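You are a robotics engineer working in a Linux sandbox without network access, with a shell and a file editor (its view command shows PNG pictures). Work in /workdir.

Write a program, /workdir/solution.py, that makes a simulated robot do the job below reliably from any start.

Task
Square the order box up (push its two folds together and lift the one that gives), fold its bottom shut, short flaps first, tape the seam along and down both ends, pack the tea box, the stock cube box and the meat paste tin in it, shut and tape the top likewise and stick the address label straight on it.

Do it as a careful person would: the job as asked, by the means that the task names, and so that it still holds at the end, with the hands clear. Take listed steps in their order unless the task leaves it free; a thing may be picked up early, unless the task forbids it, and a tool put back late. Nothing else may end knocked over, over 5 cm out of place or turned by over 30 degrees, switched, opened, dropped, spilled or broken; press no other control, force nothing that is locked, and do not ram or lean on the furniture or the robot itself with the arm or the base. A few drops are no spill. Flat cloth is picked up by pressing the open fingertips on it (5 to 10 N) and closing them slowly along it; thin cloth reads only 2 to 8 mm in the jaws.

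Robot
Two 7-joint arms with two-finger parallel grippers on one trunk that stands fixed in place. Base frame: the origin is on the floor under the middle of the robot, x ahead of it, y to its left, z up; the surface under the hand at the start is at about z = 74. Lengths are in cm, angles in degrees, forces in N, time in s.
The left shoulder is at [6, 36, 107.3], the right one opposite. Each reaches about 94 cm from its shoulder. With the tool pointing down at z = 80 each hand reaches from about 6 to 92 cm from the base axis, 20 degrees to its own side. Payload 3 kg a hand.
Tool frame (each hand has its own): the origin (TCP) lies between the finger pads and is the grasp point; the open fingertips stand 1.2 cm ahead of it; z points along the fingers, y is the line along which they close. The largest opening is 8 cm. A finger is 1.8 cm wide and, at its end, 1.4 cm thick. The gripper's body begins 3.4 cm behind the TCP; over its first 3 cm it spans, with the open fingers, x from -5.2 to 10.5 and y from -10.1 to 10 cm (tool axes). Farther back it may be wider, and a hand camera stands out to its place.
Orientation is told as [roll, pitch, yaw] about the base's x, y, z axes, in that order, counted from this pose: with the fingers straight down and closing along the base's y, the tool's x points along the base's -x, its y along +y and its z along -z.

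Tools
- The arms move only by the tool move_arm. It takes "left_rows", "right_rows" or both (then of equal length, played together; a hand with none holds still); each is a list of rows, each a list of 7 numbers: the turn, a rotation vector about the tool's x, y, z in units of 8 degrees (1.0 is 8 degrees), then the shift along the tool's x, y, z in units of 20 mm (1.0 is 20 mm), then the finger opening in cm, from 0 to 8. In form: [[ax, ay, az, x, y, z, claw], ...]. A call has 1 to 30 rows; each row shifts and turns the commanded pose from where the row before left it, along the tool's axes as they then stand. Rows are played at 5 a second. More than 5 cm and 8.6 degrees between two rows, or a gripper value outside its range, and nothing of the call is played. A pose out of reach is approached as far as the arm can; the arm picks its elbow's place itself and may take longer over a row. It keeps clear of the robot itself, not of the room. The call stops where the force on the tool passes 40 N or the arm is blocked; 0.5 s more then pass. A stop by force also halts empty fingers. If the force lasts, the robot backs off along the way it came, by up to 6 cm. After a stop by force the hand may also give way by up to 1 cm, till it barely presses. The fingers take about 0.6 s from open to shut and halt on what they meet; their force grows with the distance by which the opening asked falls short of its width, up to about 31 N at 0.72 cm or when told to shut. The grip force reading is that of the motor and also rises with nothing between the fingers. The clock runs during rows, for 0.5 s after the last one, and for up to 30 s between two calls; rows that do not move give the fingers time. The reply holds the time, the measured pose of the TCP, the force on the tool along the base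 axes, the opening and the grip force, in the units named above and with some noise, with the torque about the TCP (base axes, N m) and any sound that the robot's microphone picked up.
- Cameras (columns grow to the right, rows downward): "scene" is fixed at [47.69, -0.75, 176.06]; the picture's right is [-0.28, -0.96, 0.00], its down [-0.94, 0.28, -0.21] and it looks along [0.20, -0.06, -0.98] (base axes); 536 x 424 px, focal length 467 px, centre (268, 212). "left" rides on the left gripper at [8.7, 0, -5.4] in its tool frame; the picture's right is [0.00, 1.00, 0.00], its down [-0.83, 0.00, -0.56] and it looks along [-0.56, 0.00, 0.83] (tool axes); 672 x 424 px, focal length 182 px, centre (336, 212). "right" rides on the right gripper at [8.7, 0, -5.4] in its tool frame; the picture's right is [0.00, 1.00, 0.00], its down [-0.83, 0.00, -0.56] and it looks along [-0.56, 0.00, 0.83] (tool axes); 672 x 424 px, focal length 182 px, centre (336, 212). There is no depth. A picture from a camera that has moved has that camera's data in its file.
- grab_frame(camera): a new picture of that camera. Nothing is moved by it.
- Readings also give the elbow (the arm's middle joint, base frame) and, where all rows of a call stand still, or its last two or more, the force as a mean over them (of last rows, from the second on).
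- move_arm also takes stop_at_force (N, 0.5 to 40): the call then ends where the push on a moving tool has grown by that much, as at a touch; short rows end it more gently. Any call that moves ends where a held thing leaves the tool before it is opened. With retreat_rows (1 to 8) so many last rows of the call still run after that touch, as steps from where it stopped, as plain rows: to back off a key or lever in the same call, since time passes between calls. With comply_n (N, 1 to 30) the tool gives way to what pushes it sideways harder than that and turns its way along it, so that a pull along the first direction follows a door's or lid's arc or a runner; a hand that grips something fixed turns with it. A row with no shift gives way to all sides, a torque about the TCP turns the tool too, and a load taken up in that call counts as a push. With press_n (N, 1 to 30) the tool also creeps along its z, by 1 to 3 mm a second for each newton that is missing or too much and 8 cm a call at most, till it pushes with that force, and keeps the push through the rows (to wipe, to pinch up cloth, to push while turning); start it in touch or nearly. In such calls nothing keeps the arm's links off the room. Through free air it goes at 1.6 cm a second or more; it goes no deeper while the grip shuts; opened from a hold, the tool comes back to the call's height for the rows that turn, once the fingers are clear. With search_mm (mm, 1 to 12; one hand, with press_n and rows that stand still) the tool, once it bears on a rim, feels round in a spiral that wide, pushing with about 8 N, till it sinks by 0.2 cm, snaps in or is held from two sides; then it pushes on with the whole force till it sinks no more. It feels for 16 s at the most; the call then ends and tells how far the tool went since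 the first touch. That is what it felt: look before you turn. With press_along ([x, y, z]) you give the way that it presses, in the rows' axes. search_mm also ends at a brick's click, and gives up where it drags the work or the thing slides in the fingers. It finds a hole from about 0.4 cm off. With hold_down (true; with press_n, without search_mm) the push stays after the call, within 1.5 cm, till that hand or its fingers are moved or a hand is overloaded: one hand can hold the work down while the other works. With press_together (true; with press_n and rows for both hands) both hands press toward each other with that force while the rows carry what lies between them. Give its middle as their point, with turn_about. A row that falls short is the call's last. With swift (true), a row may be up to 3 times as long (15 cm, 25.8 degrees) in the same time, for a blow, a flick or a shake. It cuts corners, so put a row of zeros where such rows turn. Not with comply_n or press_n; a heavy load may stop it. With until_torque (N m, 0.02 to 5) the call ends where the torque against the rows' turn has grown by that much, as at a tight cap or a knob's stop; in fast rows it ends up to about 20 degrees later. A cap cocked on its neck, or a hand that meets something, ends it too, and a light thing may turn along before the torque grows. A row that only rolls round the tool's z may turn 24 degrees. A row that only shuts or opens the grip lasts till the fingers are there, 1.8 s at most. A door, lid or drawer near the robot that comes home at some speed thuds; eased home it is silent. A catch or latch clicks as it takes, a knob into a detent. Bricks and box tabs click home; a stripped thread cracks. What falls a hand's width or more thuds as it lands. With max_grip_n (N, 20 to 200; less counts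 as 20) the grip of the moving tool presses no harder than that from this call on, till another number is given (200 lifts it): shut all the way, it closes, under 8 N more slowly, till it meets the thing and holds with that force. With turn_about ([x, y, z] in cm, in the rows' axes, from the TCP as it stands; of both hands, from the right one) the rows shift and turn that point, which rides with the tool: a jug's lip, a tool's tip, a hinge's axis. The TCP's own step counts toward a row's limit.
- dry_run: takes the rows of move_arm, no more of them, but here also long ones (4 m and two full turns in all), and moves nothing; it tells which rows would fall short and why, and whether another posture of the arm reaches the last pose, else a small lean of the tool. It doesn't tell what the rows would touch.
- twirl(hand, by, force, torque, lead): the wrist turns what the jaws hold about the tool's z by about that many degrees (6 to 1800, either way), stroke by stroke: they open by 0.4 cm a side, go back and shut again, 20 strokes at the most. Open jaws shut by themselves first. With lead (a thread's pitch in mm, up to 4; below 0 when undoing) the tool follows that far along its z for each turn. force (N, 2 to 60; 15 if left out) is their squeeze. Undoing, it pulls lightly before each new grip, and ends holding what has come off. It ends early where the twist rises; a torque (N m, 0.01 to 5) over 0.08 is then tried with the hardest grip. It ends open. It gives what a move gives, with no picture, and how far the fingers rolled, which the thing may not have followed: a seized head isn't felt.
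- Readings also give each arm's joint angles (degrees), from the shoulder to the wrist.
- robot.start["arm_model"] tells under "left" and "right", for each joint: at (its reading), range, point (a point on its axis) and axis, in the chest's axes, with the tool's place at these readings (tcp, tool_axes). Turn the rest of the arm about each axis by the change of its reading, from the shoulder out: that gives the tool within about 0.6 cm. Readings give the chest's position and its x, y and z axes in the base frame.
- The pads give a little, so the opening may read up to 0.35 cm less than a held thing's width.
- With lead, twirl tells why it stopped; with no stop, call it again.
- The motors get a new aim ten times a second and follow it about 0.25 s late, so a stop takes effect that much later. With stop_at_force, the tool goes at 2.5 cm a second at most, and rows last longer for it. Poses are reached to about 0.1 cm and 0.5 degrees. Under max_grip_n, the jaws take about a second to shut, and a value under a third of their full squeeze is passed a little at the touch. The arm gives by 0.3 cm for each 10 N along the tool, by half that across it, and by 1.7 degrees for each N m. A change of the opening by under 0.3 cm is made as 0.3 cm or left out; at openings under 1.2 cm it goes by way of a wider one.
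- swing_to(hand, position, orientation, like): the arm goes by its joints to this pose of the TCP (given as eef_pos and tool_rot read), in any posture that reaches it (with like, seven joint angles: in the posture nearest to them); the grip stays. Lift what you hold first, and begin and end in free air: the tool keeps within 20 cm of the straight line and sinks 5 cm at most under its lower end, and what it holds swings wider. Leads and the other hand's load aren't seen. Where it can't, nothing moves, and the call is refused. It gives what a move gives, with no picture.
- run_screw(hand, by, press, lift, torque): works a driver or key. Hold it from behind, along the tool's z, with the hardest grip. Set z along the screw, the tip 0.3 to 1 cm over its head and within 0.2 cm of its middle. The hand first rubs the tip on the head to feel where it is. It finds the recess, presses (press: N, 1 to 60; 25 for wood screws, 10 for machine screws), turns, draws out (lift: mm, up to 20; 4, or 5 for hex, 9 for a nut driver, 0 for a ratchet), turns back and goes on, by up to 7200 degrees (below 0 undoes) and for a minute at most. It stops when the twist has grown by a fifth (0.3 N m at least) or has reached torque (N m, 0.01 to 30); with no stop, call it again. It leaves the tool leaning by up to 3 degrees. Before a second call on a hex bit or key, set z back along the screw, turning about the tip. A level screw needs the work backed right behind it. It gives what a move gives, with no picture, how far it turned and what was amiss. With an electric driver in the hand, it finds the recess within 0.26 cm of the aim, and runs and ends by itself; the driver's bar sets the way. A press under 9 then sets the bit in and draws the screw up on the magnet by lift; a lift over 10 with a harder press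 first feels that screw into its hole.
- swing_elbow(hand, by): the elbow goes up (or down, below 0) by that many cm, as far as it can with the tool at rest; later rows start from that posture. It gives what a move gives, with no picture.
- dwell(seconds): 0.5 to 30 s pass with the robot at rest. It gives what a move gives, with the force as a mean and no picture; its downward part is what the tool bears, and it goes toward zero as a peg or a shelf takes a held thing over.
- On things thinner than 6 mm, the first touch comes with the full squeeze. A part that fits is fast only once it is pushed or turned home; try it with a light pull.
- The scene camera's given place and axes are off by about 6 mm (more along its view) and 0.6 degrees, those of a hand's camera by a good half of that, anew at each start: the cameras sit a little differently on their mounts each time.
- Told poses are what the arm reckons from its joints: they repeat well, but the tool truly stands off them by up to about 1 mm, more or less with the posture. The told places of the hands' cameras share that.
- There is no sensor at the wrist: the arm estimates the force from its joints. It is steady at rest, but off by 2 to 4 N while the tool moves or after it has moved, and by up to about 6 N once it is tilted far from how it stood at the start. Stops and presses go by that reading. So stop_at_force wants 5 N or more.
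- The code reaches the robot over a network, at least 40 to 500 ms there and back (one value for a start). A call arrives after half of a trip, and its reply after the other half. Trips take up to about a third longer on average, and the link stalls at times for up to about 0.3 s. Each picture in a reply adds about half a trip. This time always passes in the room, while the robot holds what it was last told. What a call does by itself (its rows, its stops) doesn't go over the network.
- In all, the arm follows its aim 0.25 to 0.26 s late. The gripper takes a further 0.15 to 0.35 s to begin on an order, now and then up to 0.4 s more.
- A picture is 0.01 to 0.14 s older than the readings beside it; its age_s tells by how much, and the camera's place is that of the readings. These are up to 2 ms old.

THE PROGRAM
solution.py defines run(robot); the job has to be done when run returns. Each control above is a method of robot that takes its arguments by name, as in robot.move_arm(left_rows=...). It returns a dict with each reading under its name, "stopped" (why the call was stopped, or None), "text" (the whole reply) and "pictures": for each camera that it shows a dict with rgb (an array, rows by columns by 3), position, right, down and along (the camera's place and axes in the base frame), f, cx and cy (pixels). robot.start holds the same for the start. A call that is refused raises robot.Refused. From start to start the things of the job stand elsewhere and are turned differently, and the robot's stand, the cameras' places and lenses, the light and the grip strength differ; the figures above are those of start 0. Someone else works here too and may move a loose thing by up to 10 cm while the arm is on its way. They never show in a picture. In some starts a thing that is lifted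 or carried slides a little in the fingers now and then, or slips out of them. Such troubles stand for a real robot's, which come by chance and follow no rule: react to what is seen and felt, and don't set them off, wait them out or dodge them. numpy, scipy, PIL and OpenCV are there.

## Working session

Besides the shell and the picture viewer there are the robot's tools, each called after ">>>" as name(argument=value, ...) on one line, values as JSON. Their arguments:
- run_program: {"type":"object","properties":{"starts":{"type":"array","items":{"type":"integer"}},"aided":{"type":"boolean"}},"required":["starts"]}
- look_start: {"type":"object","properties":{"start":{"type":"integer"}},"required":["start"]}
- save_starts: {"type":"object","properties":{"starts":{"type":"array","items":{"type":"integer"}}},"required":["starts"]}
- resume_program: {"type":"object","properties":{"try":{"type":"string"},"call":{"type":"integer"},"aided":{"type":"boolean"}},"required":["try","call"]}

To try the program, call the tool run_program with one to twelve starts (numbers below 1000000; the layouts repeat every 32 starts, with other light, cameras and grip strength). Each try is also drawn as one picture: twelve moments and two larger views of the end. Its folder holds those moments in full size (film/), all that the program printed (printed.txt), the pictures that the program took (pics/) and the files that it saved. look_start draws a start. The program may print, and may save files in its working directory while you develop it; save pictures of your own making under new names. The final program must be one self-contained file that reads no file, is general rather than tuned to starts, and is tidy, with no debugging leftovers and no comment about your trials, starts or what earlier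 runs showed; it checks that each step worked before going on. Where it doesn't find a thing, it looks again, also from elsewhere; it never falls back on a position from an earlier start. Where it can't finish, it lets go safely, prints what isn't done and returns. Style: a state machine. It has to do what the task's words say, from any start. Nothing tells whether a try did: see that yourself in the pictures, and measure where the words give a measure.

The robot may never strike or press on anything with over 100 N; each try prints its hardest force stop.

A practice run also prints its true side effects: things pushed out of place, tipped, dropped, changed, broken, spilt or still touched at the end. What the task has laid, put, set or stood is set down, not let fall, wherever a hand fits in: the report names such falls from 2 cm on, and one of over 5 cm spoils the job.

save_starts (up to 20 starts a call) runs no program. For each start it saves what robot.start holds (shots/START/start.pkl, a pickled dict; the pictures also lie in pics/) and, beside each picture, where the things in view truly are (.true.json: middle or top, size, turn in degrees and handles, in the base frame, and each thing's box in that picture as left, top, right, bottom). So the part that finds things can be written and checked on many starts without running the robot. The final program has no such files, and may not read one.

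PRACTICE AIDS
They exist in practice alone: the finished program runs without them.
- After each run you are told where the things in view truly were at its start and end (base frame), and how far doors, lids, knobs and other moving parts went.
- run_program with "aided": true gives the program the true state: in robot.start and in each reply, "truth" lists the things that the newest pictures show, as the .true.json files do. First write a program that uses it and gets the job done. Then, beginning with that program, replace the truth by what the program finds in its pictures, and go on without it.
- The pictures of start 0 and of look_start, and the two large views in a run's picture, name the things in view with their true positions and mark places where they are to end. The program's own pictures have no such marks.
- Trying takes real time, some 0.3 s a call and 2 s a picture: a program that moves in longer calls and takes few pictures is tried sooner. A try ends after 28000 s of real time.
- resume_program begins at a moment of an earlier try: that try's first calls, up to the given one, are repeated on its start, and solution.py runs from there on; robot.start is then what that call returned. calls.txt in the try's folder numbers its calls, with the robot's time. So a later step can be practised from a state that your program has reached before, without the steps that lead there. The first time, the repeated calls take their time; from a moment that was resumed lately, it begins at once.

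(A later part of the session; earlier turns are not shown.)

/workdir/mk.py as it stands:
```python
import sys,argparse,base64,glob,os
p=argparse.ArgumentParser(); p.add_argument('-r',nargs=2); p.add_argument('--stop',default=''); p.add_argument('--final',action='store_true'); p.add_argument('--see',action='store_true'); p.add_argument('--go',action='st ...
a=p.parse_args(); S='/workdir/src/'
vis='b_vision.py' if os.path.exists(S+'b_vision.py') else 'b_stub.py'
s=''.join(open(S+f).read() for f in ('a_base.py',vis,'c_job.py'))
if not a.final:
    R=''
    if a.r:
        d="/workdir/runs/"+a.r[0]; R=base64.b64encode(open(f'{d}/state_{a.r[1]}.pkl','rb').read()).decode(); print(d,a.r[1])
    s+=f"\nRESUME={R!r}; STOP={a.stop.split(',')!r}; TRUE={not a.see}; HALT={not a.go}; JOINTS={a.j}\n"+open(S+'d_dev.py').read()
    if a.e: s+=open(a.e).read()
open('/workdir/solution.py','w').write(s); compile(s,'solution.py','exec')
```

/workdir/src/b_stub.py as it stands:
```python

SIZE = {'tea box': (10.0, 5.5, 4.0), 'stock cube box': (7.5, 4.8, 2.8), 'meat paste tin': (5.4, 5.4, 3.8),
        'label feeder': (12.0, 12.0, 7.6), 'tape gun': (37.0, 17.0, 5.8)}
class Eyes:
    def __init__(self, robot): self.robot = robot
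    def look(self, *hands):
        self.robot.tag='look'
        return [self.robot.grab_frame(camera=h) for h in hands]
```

```bash
cd /workdir/src; ls; wc -l a_base.py b_vision.py c_job.py d_dev.py; cat mk.py; ls ../runs | tail -5
```

```text
a_base.py
b_stub.py
b_vision.py
c_job.py
d_dev.py
  276 a_base.py
  392 b_vision.py
 1131 c_job.py
  170 d_dev.py
 1969 total
100_start137
100_start138
100_start139
101_start136
102_start137cat: mk.py: No such file or directory
```

```bash
cd /workdir; ls; cat mk.py; python mk.py --go --see -j; wc solution.py; python -c "import ast;ast.parse(open('solution.py').read())"; cat src/a_base.py
```

```text
c_job_old.py
cal.py
cal2.py
chk.py
chk2.py
col.py
crop.py
data.py
drops.py
e.py
e0.py
e_square.py
ed.py
edges.json
ev.py
ev1.py
ev2.py
ev3.py
ev4.py
ev5.py
eve.py
evt.py
far.py
goods.py
inbox.py
inhand.py
k1.py
k2.py
k3.py
k4.py
k5.py
k6.py
k7.py
k8.py
kin.py
lay.py
lg.sh
lib0.py
lib1.py
mk.py
mont.py
nw.py
pics
pl.sh
pos.py
rect.py
runs
rv.py
shots
solution.py
src
st1.py
start0
t.py
t1.py
t2.py
tab.py
tab2.py
tgun.py
v
vis.py
wall.py
zoom.py
import sys,argparse,base64,glob,os
p=argparse.ArgumentParser(); p.add_argument('-r',nargs=2); p.add_argument('--stop',default=''); p.add_argument('--final',action='store_true'); p.add_argument('--see',action='store_true'); p.add_argument('--go',action='store_true'); p.add_argument('-j',action='store_true'); p.add_argument('-e')
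a=p.parse_args(); S='/workdir/src/'
vis='b_vision.py' if os.path.exists(S+'b_vision.py') else 'b_stub.py'
s=''.join(open(S+f).read() for f in ('a_base.py',vis,'c_job.py'))
if not a.final:
    R=''
    if a.r:
        d="/workdir/runs/"+a.r[0]; R=base64.b64encode(open(f'{d}/state_{a.r[1]}.pkl','rb').read()).decode(); print(d,a.r[1])
    s+=f"\nRESUME={R!r}; STOP={a.stop.split(',')!r}; TRUE={not a.see}; HALT={not a.go}; JOINTS={a.j}\n"+open(S+'d_dev.py').read()
    if a.e: s+=open(a.e).read()
open('/workdir/solution.py','w').write(s); compile(s,'solution.py','exec')
 1971 11106 99247 solution.py
"""Erect, fill, tape and label the order box with two arms.

The job is a state machine (class Job). Each state looks with the hand cameras,
acts, checks the result and names the next state.

A pose is a pair (position, axes): the TCP in the base frame and a matrix whose
columns are the tool's x, y and z. Lengths are in cm, angles in degrees.
"""
from collections import Counter
from contextlib import suppress
from dataclasses import dataclass, replace
from functools import partial
from itertools import combinations, islice, product, takewhile

import cv2
import numpy as np
from numpy.lib.stride_tricks import sliding_window_view
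from scipy.ndimage import map_coordinates
from scipy.optimize import least_squares
from scipy.spatial.transform import Rotation

X, Y, Z = np.eye(3)
TABLE = 74.0
SIDE = {'left': 1, 'right': -1}
SHOULDER = {hand: np.array([6.0, 36.0 * side, 107.3]) for hand, side in SIDE.items()}
TOOL_DOWN = np.diag([-1.0, 1.0, -1.0])
FINGER_WIDTH = 1.8
PLAIN_POSTURE = [0, -22, 10, 138, 0, 45, 15]

# The order box.
LENGTH, WIDTH, WALL, FLAP, BOARD = 24.0, 17.0, 10.1, 8.5, 0.35
HALF_LENGTH, HALF_WIDTH = LENGTH / 2 + BOARD, WIDTH / 2 + BOARD
TUBE = WALL + 2 * FLAP

# The tape gun: its roller in the tool frame of the hand that holds it.
ROLLER, ROLLER_RADIUS = np.array([-17.25, -3.3, 0.0]), 1.25
HANDLE_WIDTH, HANDLE_HEIGHT = 2.2, 2.9
TAIL = 6.1  # how far down each end of the box the roller goes
PLATE_OVERHANG = 2.4  # when the gun lies on its other side, its plate covers that much more of the handle


class Setback(Exception):
    """A step has not worked. The job goes on from the state back_to, or else tries the same one again."""

    def __init__(self, trouble, back_to=None):
        super().__init__(trouble)
        self.back_to = back_to


def check(condition, trouble, back_to=None):
    if not condition:
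        raise Setback(trouble, back_to)


# ---------------------------------------------------------------- geometry

def sind(angle):
    return np.sin(np.radians(angle))


def cosd(angle):
    return np.cos(np.radians(angle))


def unit(vector):
    return np.asarray(vector, float) / np.linalg.norm(vector)


def heading(angle):
    return np.array([cosd(angle), sind(angle), 0.0])


def bearing(vector):
    return np.degrees(np.arctan2(vector[1], vector[0]))


def wrap(angle, period=360):
    return (angle + period / 2) % period - period / 2


def rot(axis, angle):
    return Rotation.from_rotvec(unit(axis) * np.radians(angle)).as_matrix()


def axes(z, x):
    """Tool axes with the fingers along z and the camera's side toward x."""
    z = unit(z)
    x = unit(x - z * (x @ z))
    return np.column_stack([x, np.cross(z, x), z])


def placing(tool_point, point, tool_axes):
    """The pose that brings a point of the tool to a point of the room."""
    return point - tool_axes @ np.asarray(tool_point, float), tool_axes


def shifted(pose, shift):
    return pose[0] + shift, pose[1]


def turn_between(start, end):
    return Rotation.from_matrix(start.T @ end).as_rotvec()


@dataclass
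class Spot:
    """A place on the table with a direction."""
    x: float
    y: float
    yaw: float
    fallen: bool = False  # what is there lies on another side than it should

    @property
    def centre(self):
        return np.array([self.x, self.y, TABLE])

    @property
    def along(self):
        return heading(self.yaw)

    @property
    def across(self):
        return heading(self.yaw + 90)

    def point(self, along=0.0, across=0.0, up=0.0):
        return self.centre + along * self.along + across * self.across + up * Z

    def moved(self, along=0.0, across=0.0):
        return Spot(*self.point(along, across)[:2], self.yaw)

    def toward(self, other, share):
        return Spot(*np.array([1 - share, share]) @ [(spot.x, spot.y, spot.yaw) for spot in (self, other)])

    def distance(self, other):
        return np.hypot(self.x - other.x, self.y - other.y)


# ------------------------------------------------------------------ motion

class Arms:
    """Turns paths of poses into rows and keeps the latest readings."""

    def __init__(self, robot):
        self.robot = robot
        self.reading = robot.start
        self.claw = {hand: 8.0 for hand in SIDE}
        self.aim = {hand: self.pose(hand) for hand in SIDE}
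        self.heard = ''

    def pose(self, hand):
        turn = Rotation.from_euler('xyz', self.reading[hand + '_tool_rot'], degrees=True)
        return np.array(self.reading[hand + '_eef_pos'], float), turn.as_matrix() @ TOOL_DOWN

    def point(self, hand, tool_point):
        position, tool_axes = self.pose(hand)
        return position + tool_axes @ tool_point

    def force(self, hand):
        return np.array(self.reading[hand + '_wrist_force'], float)

    def squeeze(self, leftward):
        """How hard the two hands push toward each other."""
        return (self.force('left') - self.force('right')) @ leftward / 2

    def width(self, hand):
        return self.reading[hand + '_width']

    def grip_force(self, hand):
        return self.reading[hand + '_grasp_force']

    def sync(self, *hands):
        for hand in hands:
            self.aim[hand] = self.pose(hand)

    def rows(self, hand, poses):
        rows, (position, tool_axes) = [], self.aim[hand]
        for next_position, next_axes in poses:
            turn = np.degrees(turn_between(tool_axes, next_axes)) / 8
            shift = tool_axes.T @ (next_position - position) / 2
            rows.append([*turn.tolist(), *shift.tolist(), float(self.claw[hand])])
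            position, tool_axes = next_position, next_axes
        return rows

    def subdivide(self, path, step, turn, pivot):
        """One pose a row for each hand. The tool's point pivot goes in straight lines."""
        fine = {hand: [] for hand in path[0]}
        last = self.aim
        for poses in path:
            starts = {hand: last[hand][0] + last[hand][1] @ pivot for hand in fine}
            shifts = {hand: poses[hand][0] + poses[hand][1] @ pivot - starts[hand] for hand in fine}
            turns = {hand: turn_between(last[hand][1], poses[hand][1]) for hand in fine}
            count = int(np.ceil(max(max(np.linalg.norm(shifts[hand]) / step,
                                        np.degrees(np.linalg.norm(turns[hand])) / turn, 0.5)
                                    for hand in fine) - 1e-6))
            for hand, k in product(fine, np.arange(1, count + 1) / count):
                tool_axes = last[hand][1] @ Rotation.from_rotvec(k * turns[hand]).as_matrix()
                fine[hand].append(placing(pivot, starts[hand] + k * shifts[hand], tool_axes))
            last = poses
        return fine

    def move(self, path, step=4.5, turn=8.0, claw=None, pivot=np.zeros(3), **options):
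        """Play a list of {hand: pose}, at most step cm and turn degrees a row. False if stopped."""
        fine = self.subdivide(path, step, turn, pivot)
        if claw is not None:
            self.claw.update(dict.fromkeys(fine, claw))
        self.heard = ''
        for first in range(0, len(next(iter(fine.values()))), 30):
            part = {hand: poses[first:first + 30] for hand, poses in fine.items()}
            rows = {hand + '_rows': self.rows(hand, poses) for hand, poses in part.items()}
            self.reading = self.robot.move_arm(**rows, **options)
            self.heard += ' '.join(line for line in self.reading['text'].splitlines() if line.startswith('heard'))
            self.aim = {**self.aim, **{hand: poses[-1] for hand, poses in part.items()}}
            short = any(np.linalg.norm(self.pose(hand)[0] - self.aim[hand][0]) > 2.0 for hand in part)
            if self.reading['stopped'] or short:
                self.sync(*part)
                return False
        return True

    def go(self, hand, *poses, **options):
        return self.move([{hand: pose} for pose in poses], **options)

    def shift(self, shifts, **options):
        return self.move([{hand: shifted(self.aim[hand], by) for hand, by in shifts.items()}], **options)

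    def travel(self, path, **options):
        """A move through free air, which has to arrive."""
        self.sync(*path[0])
        check(self.move(path, **options), self.reading['stopped'] or 'an arm did not reach its place')
        if any(self.lags(hand) for hand in path[0]):
            self.sync(*path[0])
            self.move(path[-1:])

    def lags(self, hand):
        (position, tool_axes), aim = self.pose(hand), self.aim[hand]
        return np.linalg.norm(position - aim[0]) > 0.25 or np.linalg.norm(turn_between(tool_axes, aim[1])) > 0.015

    def swing(self, hand, pose):
        """Go to a pose by the joints, into the plain posture."""
        turn = Rotation.from_matrix(pose[1] @ TOOL_DOWN).as_euler('xyz', degrees=True)
        self.reading = self.robot.swing_to(hand=hand, position=pose[0].tolist(), orientation=turn.tolist(),
                                           like=PLAIN_POSTURE)
        self.sync(hand)

    def cruise(self, path, **options):
        """A move high above the work. An arm that has wound itself up on the way swings on to the last pose."""
        self.sync(*path[0])
        self.move(path, **options)
        check(not self.reading['stopped'], self.reading['stopped'])
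        for hand, pose in path[-1].items():
            if np.linalg.norm(self.pose(hand)[0] - pose[0]) > 2:
                self.swing(hand, pose)
            elif np.abs(self.reading[hand + '_joint angles'][0:5:2]).max() > 75:
                with suppress(self.robot.Refused):
                    self.swing(hand, pose)

    def raise_elbow(self, hand):
        """Stand the forearm up over the wrist, where it keeps off what is beside the hand."""
        self.reading = self.robot.swing_elbow(hand=hand, by=20)

    def grip(self, hand, opening, **options):
        self.go(hand, self.aim[hand], self.aim[hand], claw=opening, **options)
        return self.width(hand)

    def pressing(self, hand, direction, force, unloaded):
        """The options for a move that presses that way with so much more force than unloaded."""
        return {'press_n': float(np.clip(force - unloaded @ direction, 1, 30)),
                'press_along': (self.aim[hand][1].T @ direction).tolist()}

    def bear_down(self, hand, force, unloaded):
        """From a touch, or nearly, press down with so much more force than unloaded. False if nothing bears it."""
        for _ in range(10):
            missing = force - (self.force(hand) - unloaded)[2]
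            if missing < 2:
                return True
            self.shift({hand: -np.clip(missing / 40, 0.08, 0.3) * Z})
        return False
```

```bash
cd /workdir; cat src/b_vision.py
```

```text
# ------------------------------------------------------------------ models
# A model is a list of convex faces in the frame of its Spot: along, across, up.

def rectangle(length, width, along=0.0, across=0.0):
    return np.array([(1, 1), (-1, 1), (-1, -1), (1, -1)]) * (length / 2, width / 2) + (along, across)


def circle(radius, along=0.0, across=0.0):
    return np.array([(along + radius * cosd(a), across + radius * sind(a)) for a in range(0, 360, 18)])


def sheet(outline, height):
    return np.column_stack([outline, np.full(len(outline), height)])


def prism(outline, low, high):
    bottom, top = sheet(outline, low), sheet(outline, high)
    return [top] + [np.array([bottom[k - 1], bottom[k], top[k], top[k - 1]]) for k in range(len(top))]


def section(shear):
    """The corners of the box, seen along its tube."""
    signs = rectangle(2, 2)
    return signs @ [[LENGTH / 2 + BOARD * sind(shear), 0], [HALF_WIDTH * cosd(shear), WIDTH / 2 * sind(shear) + BOARD]]


def flaps(rim, angles, outward=Z):
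    """The flaps on a rim, counted left, near, right, far. At 0 they go on from the walls, at 90 they are shut."""
    faces = []
    for start, end, angle in zip(rim, np.roll(rim, -1, axis=0), angles):
        edge = unit(end - start)
        hinge = np.array([start + 0.5 * edge, end - 0.5 * edge]) + BOARD * sind(angle) * outward
        faces.append(np.vstack([hinge, hinge[::-1] + FLAP * (outward * cosd(angle) + np.cross(Z, edge) * sind(angle))]))
    return faces


def lying_tube(shear):
    corners = section(shear)
    faces = prism(corners, -WALL / 2, WALL / 2)[1:]
    for end in (-1, 1):
        faces += flaps(sheet(corners, end * WALL / 2), np.zeros(4), end * Z)
    return [face[:, (2, 0, 1)] * (1, -1, 1) + corners[0, 1] * Z for face in faces]


def standing_box(deck, shear, *flap_angles):
    faces = prism(section(shear), 0, deck - BOARD)
    return faces + flaps(faces[0], flap_angles)


FLAP_ANGLES = {'open': (0, 0, 0, 0), 'short flaps shut': (0, 90, 0, 90), 'long flaps ajar': (45, 90, 45, 90),
               'shut': (90, 90, 90, 90)}

GOODS = {'tea box': (10.0, 5.5, 4.0), 'stock cube box': (7.5, 4.8, 2.8), 'meat paste tin': (5.4, 5.4, 3.8)}

HANDLE = prism(rectangle(12.8, 2.0, -5.55), 1.6, 4.3)

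# For each thing on the table: its colour, the parts that have that colour and the ways it is turned at first.
# The gun's Spot is where the jaws take it.
LOOKS = {
    'tea box': ('green', prism(rectangle(10.0, 5.5), 0, 4.0), range(0, 180, 20)),
    'stock cube box': ('orange', prism(rectangle(7.5, 4.8), 0, 2.8), range(0, 180, 20)),
    'meat paste tin': ('gold', [sheet(circle(2.7), 3.8)], [0]),
    'tape gun': ('red', HANDLE + [sheet(circle(3.6, 6.85, 2.75), 5.4)], range(-48, 49, 8)),
    'label feeder': ('dark', prism(rectangle(11.0, 12.0), 0, 7.3), range(-36, 37, 18)),
}
# The same for things that have fallen on another side, with all the ways they can be turned.
FALLEN_LOOKS = {
    'tea box': ('green', prism(rectangle(10.0, 4.0), 0, 5.5), range(0, 180, 20)),
    'stock cube box': ('orange', prism(rectangle(7.5, 2.8), 0, 4.8), range(0, 180, 20)),
    'tape gun': ('red', prism(rectangle(11.6, 2.0, -6.15), 1.6, 4.3) + [sheet(circle(3.6, 6.85, -2.75)[12:19], 5.2)],
                 range(-144, 216, 8)),
}
LABEL_PAPER = [sheet(rectangle(9.8, 7.6, -0.8), 0)]
FEEDER_HEIGHT = 7.5

# The room that each takes up, in blocks of length, width, height, along and across; the main one first.
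BLOCKS = {
    **{name: [(*size, 0, 0)] for name, size in GOODS.items()},
    'tape gun': [(10.6, 10.6, 5.6, 6.9, 2.7), (13, 2.4, 4.4, -5.5, 0), (10, 6, 5.6, 14, -1.5)],
    'label feeder': [(11.2, 12, 7.7, 0, 0), (3.2, 7.8, 7.7, -7, 0)],
}


# ------------------------------------------------------------------ vision

def ramp(value, zero, one):
    return np.clip((value - zero) / (one - zero), 0, 1)


class View:
    """The part of a hand camera's picture that is clear of the fingers."""

    ROWS = 262
    # Hue, its tolerance, and the strengths at which a colour begins and is full.
    HUES = {'card': (55, 25, 0.06, 0.3), 'orange': (55, 20, 0.3, 0.55), 'gold': (85, 15, 0.08, 0.25),
            'green': (160, 25, 0.06, 0.25), 'red': (4, 18, 0.25, 0.6)}
    # The lightness at which a grey begins and is full.
    GREYS = {'dark': (-0.3, -0.6), 'white': (-0.1, 0.25)}

    def __init__(self, hand, picture):
        self.hand = hand
        self.told = np.array(picture['position']), np.column_stack([picture[key] for key in ('right', 'down', 'along')])
        self.position, self.axes = self.told
        self.focal, self.centre = picture['f'], np.array([picture['cx'], picture['cy']]) - 0.5
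        rgb = np.asarray(picture['rgb'], np.uint8)
        self.grey = cv2.cvtColor(rgb[:self.ROWS], cv2.COLOR_RGB2GRAY)
        # Colours are taken relative to the grey things in view, starting from the gripper's body.
        logs = np.log(cv2.GaussianBlur(rgb.astype(np.float32), (0, 0), 0.8) + 6)
        chroma, light = -np.diff(logs, axis=2), logs.mean(axis=2)
        neutral = np.linalg.norm(chroma - np.median(chroma[-30:], axis=(0, 1)), axis=2) < 0.1
        chroma = (chroma - np.median(chroma[neutral], axis=0))[:self.ROWS]
        self.light = (light - np.median(light[neutral]))[:self.ROWS]
        self.hue = np.degrees(np.arctan2(chroma[..., 1], chroma[..., 0]))
        self.strength = np.linalg.norm(chroma, axis=2)
        self.maps = {}

    def correct(self, error):
        """Allow for the camera's seat on its mount: a shift and a turn in its own axes."""
        position, camera_axes = self.told
        self.position = position + camera_axes @ error[:3]
        self.axes = camera_axes @ Rotation.from_rotvec(error[3:], degrees=True).as_matrix()
        return self

    def project(self, points):
        local = (points - self.position) @ self.axes
        return self.centre + self.focal * local[..., :2] / np.maximum(local[..., 2:], 0.5)

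    def colour_map(self, colour):
        """From 0 to 1, how much each pixel has that colour. Print is filled in."""
        if colour not in self.maps:
            if colour in self.HUES:
                hue, tolerance, faint, full = self.HUES[colour]
                share = ramp(np.abs(wrap(self.hue - hue)), tolerance + 8, tolerance) * ramp(self.strength, faint, full)
            else:
                share = ramp(self.strength, 0.28, 0.16) * ramp(self.light, *self.GREYS[colour])
            size = 3 if colour in ('card', 'red', 'dark') else 7
            self.maps[colour] = cv2.morphologyEx(share.astype(np.float32), cv2.MORPH_CLOSE, np.ones((size, size)))
        return self.maps[colour]

    @staticmethod
    def sample(image, pixels, outside=0.0):
        return map_coordinates(image, [pixels[..., 1], pixels[..., 0]], order=1, cval=outside, output=float)

    def share(self, colour, points):
        return self.sample(self.colour_map(colour), self.project(points))

    def outline(self, faces, points, tangents):
        """Which points on the edges lie on the outline of the faces, and its outward normals there."""
        silhouette = np.zeros(np.add(self.grey.shape, 400), np.uint8)
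        for face in faces:
            corners = np.clip(self.project(face) + 200, -9000, 9000)
            cv2.fillConvexPoly(silhouette, np.round(corners * 8).astype(np.int32), 1, shift=3)
        pixels = self.project(points)
        normals = (self.project(points + 0.05 * tangents) - pixels) @ [[0, 1], [-1, 0]]
        normals /= np.linalg.norm(normals, axis=1, keepdims=True) + 1e-9
        behind, ahead = (self.sample(silhouette, pixels + 200 + side * 2 * normals) for side in (-1, 1))
        chosen = np.flatnonzero(np.abs(behind - ahead) > 0.9)
        return chosen, pixels[chosen], (normals * np.sign(behind - ahead)[:, None])[chosen]

    def edges(self, colour, pixels, normals, reach):
        """How far along each normal the colour ends; nan where it does not."""
        steps = np.arange(-reach - 2.5, reach + 2.51, 0.25)
        profiles = self.sample(self.colour_map(colour), pixels[:, None] + steps[:, None] * normals[:, None], np.nan)
        weights = np.sin(np.linspace(0, 2 * np.pi, 21))
        drops = np.nan_to_num(sliding_window_view(profiles, 21, axis=1) @ weights / weights[:10].sum())
        offsets = steps[10:-10]
        best = np.argmax(drops - 0.15 * np.abs(offsets) / reach, axis=1)
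        return np.where(drops.max(axis=1, initial=0) > 0.3, offsets[best], np.nan)

    def features(self):
        """Rays in the camera's axes to the picture's key points, and their descriptors."""
        sift = cv2.SIFT_create(contrastThreshold=0.02, enable_precise_upscale=True)
        points, descriptors = sift.detectAndCompute(self.grey, None)
        rays = sheet((np.array([point.pt for point in points]) - self.centre) / self.focal, 1)
        return (rays / np.linalg.norm(rays, axis=1, keepdims=True),
                np.sqrt(descriptors / descriptors.sum(axis=1, keepdims=True)))


def ray_gaps(first, second, first_rays, second_rays):
    """By what angle, in radians, rays from two views miss each other."""
    base = unit(second.position - first.position)
    first_rays, second_rays = first_rays @ first.axes.T, second_rays @ second.axes.T
    first_normals, second_normals = np.cross(base, first_rays), np.cross(base, second_rays)
    return ((first_normals * second_rays).sum(axis=-1)
            / np.sqrt((first_normals ** 2).sum(axis=-1) + (second_normals ** 2).sum(axis=-1)))


def search(views, colour, faces, spots, height):
    """The likeliest of the spots, best first: the model has its colour there and its surroundings have not."""
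    middles = [face.mean(axis=0) for face in faces]
    rims = [np.vstack([face, (face + np.roll(face, 1, axis=0)) / 2]) for face in faces]
    inside = np.vstack([middle + 0.8 * (rim - middle) for middle, rim in zip(middles, rims)] + middles)
    low, high = inside.min(axis=0), inside.max(axis=0)
    ring = sheet((low + high)[:2] / 2 + circle(1.0) * (0.7 * (high - low)[:2] + 2), (low + high)[2] / 2)
    merits = []
    for part in np.array_split(spots, len(spots) // 1500 + 1):
        turns = Rotation.from_euler('z', part[:, 2:], degrees=True).as_matrix()
        points = np.vstack([inside, ring]) @ turns.transpose(0, 2, 1) + sheet(part[:, :2], TABLE + height)[:, None]
        shares = sum(view.share(colour, points) for view in views)
        merits.extend(shares[:, :len(inside)].mean(axis=1) - 0.6 * shares[:, len(inside):].mean(axis=1))
    merits = np.array(merits)
    while merits.max() > 0.15:
        best = spots[np.argmax(merits)]
        merits[np.linalg.norm((spots - best) * (1, 1, 0.03), axis=1) < 4] = 0
        yield best


def fit(views, colour, model, guess, height):
    """Move x, y, yaw and the model's own angles until its outline lies on the colour's edges.

    Returns them with the share of the outline that does, in each view.
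    """
    def placed(values):
        turn = rot(Z, values[2])
        return [face @ turn.T + (values[0], values[1], TABLE + height) for face in model(*values[3:])]

    def sides(values):
        faces = placed(values)
        starts = np.vstack(faces)
        return starts, np.vstack([np.roll(face, -1, axis=0) for face in faces]) - starts

    def edge_points(values):
        starts, spans = sides(values)
        return starts[owners] + fractions[:, None] * spans[owners]

    def misses(values):
        points = edge_points(values)
        return np.concatenate([((view.project(points[chosen]) - targets) * normals).sum(axis=1)
                               for view, chosen, targets, normals in matches] + [(values - guess)[2:] / 15])

    values = guess = np.array(guess, float)
    counts = np.ceil(np.linalg.norm(sides(values)[1], axis=1) / 0.9).astype(int)
    owners = np.repeat(np.arange(len(counts)), counts)
    fractions = np.concatenate([(np.arange(count) + 0.5) / count for count in counts])
    for reach in (14, 9, 6, 4, 3, 2):
        matches, support = [], []
        for view in views:
            chosen, pixels, normals = view.outline(placed(values), edge_points(values), sides(values)[1][owners])
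            offsets = view.edges(colour, pixels, normals, reach)
            seen = np.isfinite(offsets)
            matches.append((view, chosen[seen], (pixels + offsets[:, None] * normals)[seen], normals[seen]))
            in_picture = np.isfinite(view.sample(view.light, pixels, np.nan))
            support.append(np.sum(np.abs(offsets[seen]) < reach) / max(in_picture.sum(), len(chosen) / 2, 1))
        values = least_squares(misses, values, bounds=(guess - 20, guess + 20), loss='cauchy', f_scale=reach / 3,
                               max_nfev=8).x
    return values, np.array(support)


def locate(views, colour, model, spots, angles=(), height=0.0, tries=8):
    """The best fit from among the spots, and its support in each view."""
    fits = [((0, 0, 0), np.zeros(len(views)))]
    for spot in islice(search(views, colour, model(*angles), spots, height), tries):
        fits.append(fit(views, colour, model, [*spot, *angles], height))
        if fits[-1][1].mean() > 0.8:
            break
    values, support = max(fits, key=lambda found: found[1].max() + found[1].mean())
    return Spot(*values[:3]), support


def grid(xs, ys, yaws):
    return np.array(list(product(xs, ys, yaws)), float)


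def around(spot, span, turn):
    offsets = np.arange(-span, span + 0.1, 1.5)
    return grid(spot.x + offsets, spot.y + offsets, spot.yaw + np.arange(-turn, turn + 1, 10))


def see_box(views, shapes, yaw, deck):
    """Which of the shapes the box has and where it is, or None. The first shape has the benefit of the doubt."""
    models = {'flat': (partial(lying_tube, 2), ()), 'lying': (lying_tube, (63,)),
              **{shape: (partial(standing_box, deck), (90, *angles)) for shape, angles in FLAP_ANGLES.items()}}
    spots = grid(np.arange(48, 87, 2), np.arange(-40, 21, 2), yaw + np.arange(-25, 26, 10))
    fits = {shape: locate(views, 'card', models[shape][0], spots, models[shape][1], tries=2) for shape in shapes}
    shape = max(fits, key=lambda shape: fits[shape][1].mean() + 0.08 * (shape == shapes[0]))
    spot, support = fits[shape]
    return (shape, replace(spot, yaw=wrap(spot.yaw + 35, 180) - 35)) if support.mean() > 0.55 else None


def facing_roll(views, gun):
    """The handle of a fallen gun looks the same from both ends. The roll of tape tells which is the front."""
    def roll_seen(spot):
        rim = np.array([spot.point(*point, 5.2) for point in circle(4.4, 6.85, -2.75)])
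        return sum(view.share('orange', rim).sum() for view in views)

    return max(gun, replace(gun.moved(-12.3), yaw=wrap(gun.yaw + 144) + 36, fallen=True), key=roll_seen)


def see_thing(views, name, near=None, sure=0.68, anyhow=False):
    """Where the thing is, or None. With anyhow it may have fallen, else it lies as it did."""
    def attempt(fallen):
        colour, faces, yaws = (FALLEN_LOOKS if fallen else LOOKS)[name]
        if anyhow:
            yaws = FALLEN_LOOKS[name][2]
        elif near and name == 'tape gun':
            yaws = near.yaw + np.array(LOOKS[name][2])
        places = around(near, 12, 0) if near else grid(np.arange(42, 103, 1.5), np.arange(-76, 53, 1.5), [0])
        spots = np.vstack([places * (1, 1, 0) + (0, 0, yaw) for yaw in yaws])
        spot, support = locate(views, colour, lambda: faces, spots, tries=8 if near else 20)
        return replace(spot, fallen=fallen), support.max()

    anyhow = anyhow and name in FALLEN_LOOKS
    spot, support = max(map(attempt, (False, True) if anyhow else (bool(near and near.fallen),)),
                        key=lambda found: found[1] - 0.05 * found[0].fallen)
    if anyhow and spot.fallen and name == 'tape gun':
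        spot = facing_roll(views, spot)
    return spot if support > sure else None


def see_in_box(view, name, box):
    """Whether the thing's colour shows inside the box, however it lies there."""
    floor = np.array([box.point(along, across, 3) for along, across in product(range(-11, 12), range(-8, 9))])
    shows = view.share(LOOKS[name][0], floor) > 0.7
    if name == 'meat paste tin':
        shows |= view.share('red', floor) > 0.7
    elif name == 'stock cube box':  # the tape in the seam has its colour, but lies in the shade
        shows &= view.sample(view.light, view.project(floor)) > -1
    return shows.sum() > 6


def see_gun_slip(views, pose):
    """How the gun has shifted and turned in the jaws of the hand at that pose, in its tool frame, or None."""
    # It can only move in the plane of the pads, so that plane takes the table's place.
    plane = pose[1][:, (0, 2, 1)] * (-1, 1, 1)
    for view in views:
        view.position, view.axes = (view.position - pose[0]) @ plane + TABLE * Z, plane.T @ view.axes
    handle = [(face - HANDLE_HEIGHT * Z)[:, (0, 2, 1)] * (1, -1, 1) for face in HANDLE]
    spot, support = locate(views, 'red', lambda: handle, grid(range(-1, 12), (-1, 0, 1), range(-20, 25, 4)))
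    return (np.array([-spot.x, 0, spot.y]), rot(Y, spot.yaw)) if support.max() > 0.5 else None


def see_label(views, near, height):
    spot, support = locate(views, 'white', lambda: LABEL_PAPER, around(near, 7.5, 30), height=height)
    return spot if support.max() > 0.7 else None


def see_tape(views, box, deck):
    """Whether tape covers both sides of the seam and runs down the near end."""
    def covered(points, beside):
        def strength(view, across):
            return view.sample(view.strength, view.project(points + across * box.across), np.nan)
        return max(np.mean(np.minimum(strength(view, -0.6), strength(view, 0.6))
                           > np.fmin(strength(view, -beside), strength(view, beside)) + 0.08) for view in views)
    return (covered(np.array([box.point(along, 0, deck) for along in range(-11, 12)]), 6) > 0.85
            and covered(np.array([box.point(-HALF_LENGTH, 0, deck - down) for down in (1, 1.5, 2, 2.5, 3)]), 6) > 0.7)


def see_table_edge(views):
    """The x of the table's near edge: there the light changes all along a line, in every view."""
    xs = np.arange(30, 66, 0.25)
    points = grid(xs, np.arange(-50, 41, 2), [TABLE])
    steps = [np.abs(view.sample(view.light, view.project(points + 0.4 * X), np.nan)
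                    - view.sample(view.light, view.project(points - 0.4 * X), np.nan)) for view in views]
    mean = np.nansum(steps, axis=0) / np.maximum(np.isfinite(steps).sum(axis=0), 3)
    return xs[np.median(mean.reshape(len(xs), -1), axis=1).argmax()]


class Cameras:
    """The two hand cameras."""

    def __init__(self, robot):
        self.robot = robot
        self.errors = {hand: np.zeros(6) for hand in SIDE}

    def look(self, *hands):
        return [View(hand, self.robot.grab_frame(camera=hand)['pictures'][hand]).correct(self.errors[hand])
                for hand in hands]

    def calibrate(self, views):
        """Find how the cameras sit on their mounts, from points that several views share."""
        matches = []
        for (first, (rays, looks)), (second, (other_rays, other_looks)) in combinations(
                [(view, view.features()) for view in views], 2):
            likeness = looks @ other_looks.T * (np.abs(ray_gaps(first, second, rays[:, None], other_rays)) < 0.03)
            partners = likeness.argmax(axis=1)
            second_best, best = np.sort(likeness, axis=1)[:, -2:].T
            sure = ((likeness.argmax(axis=0)[partners] == np.arange(len(rays)))
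                    & (best > 0.88) & (1 - best < 0.55 * (1 - second_best)))
            matches.append((first, second, rays[sure], other_rays[partners[sure]]))

        def misses(errors):
            self.errors = dict(zip(SIDE, errors.reshape(2, 6)))
            for view in views:
                view.correct(self.errors[view.hand])
            return np.concatenate([views[0].focal * ray_gaps(*match) for match in matches] + [0.6 * errors])

        errors = np.zeros(12)
        for scale in (2, 0.8, 0.3):
            errors = least_squares(misses, errors, loss='cauchy', f_scale=scale).x
        misses(errors)
```

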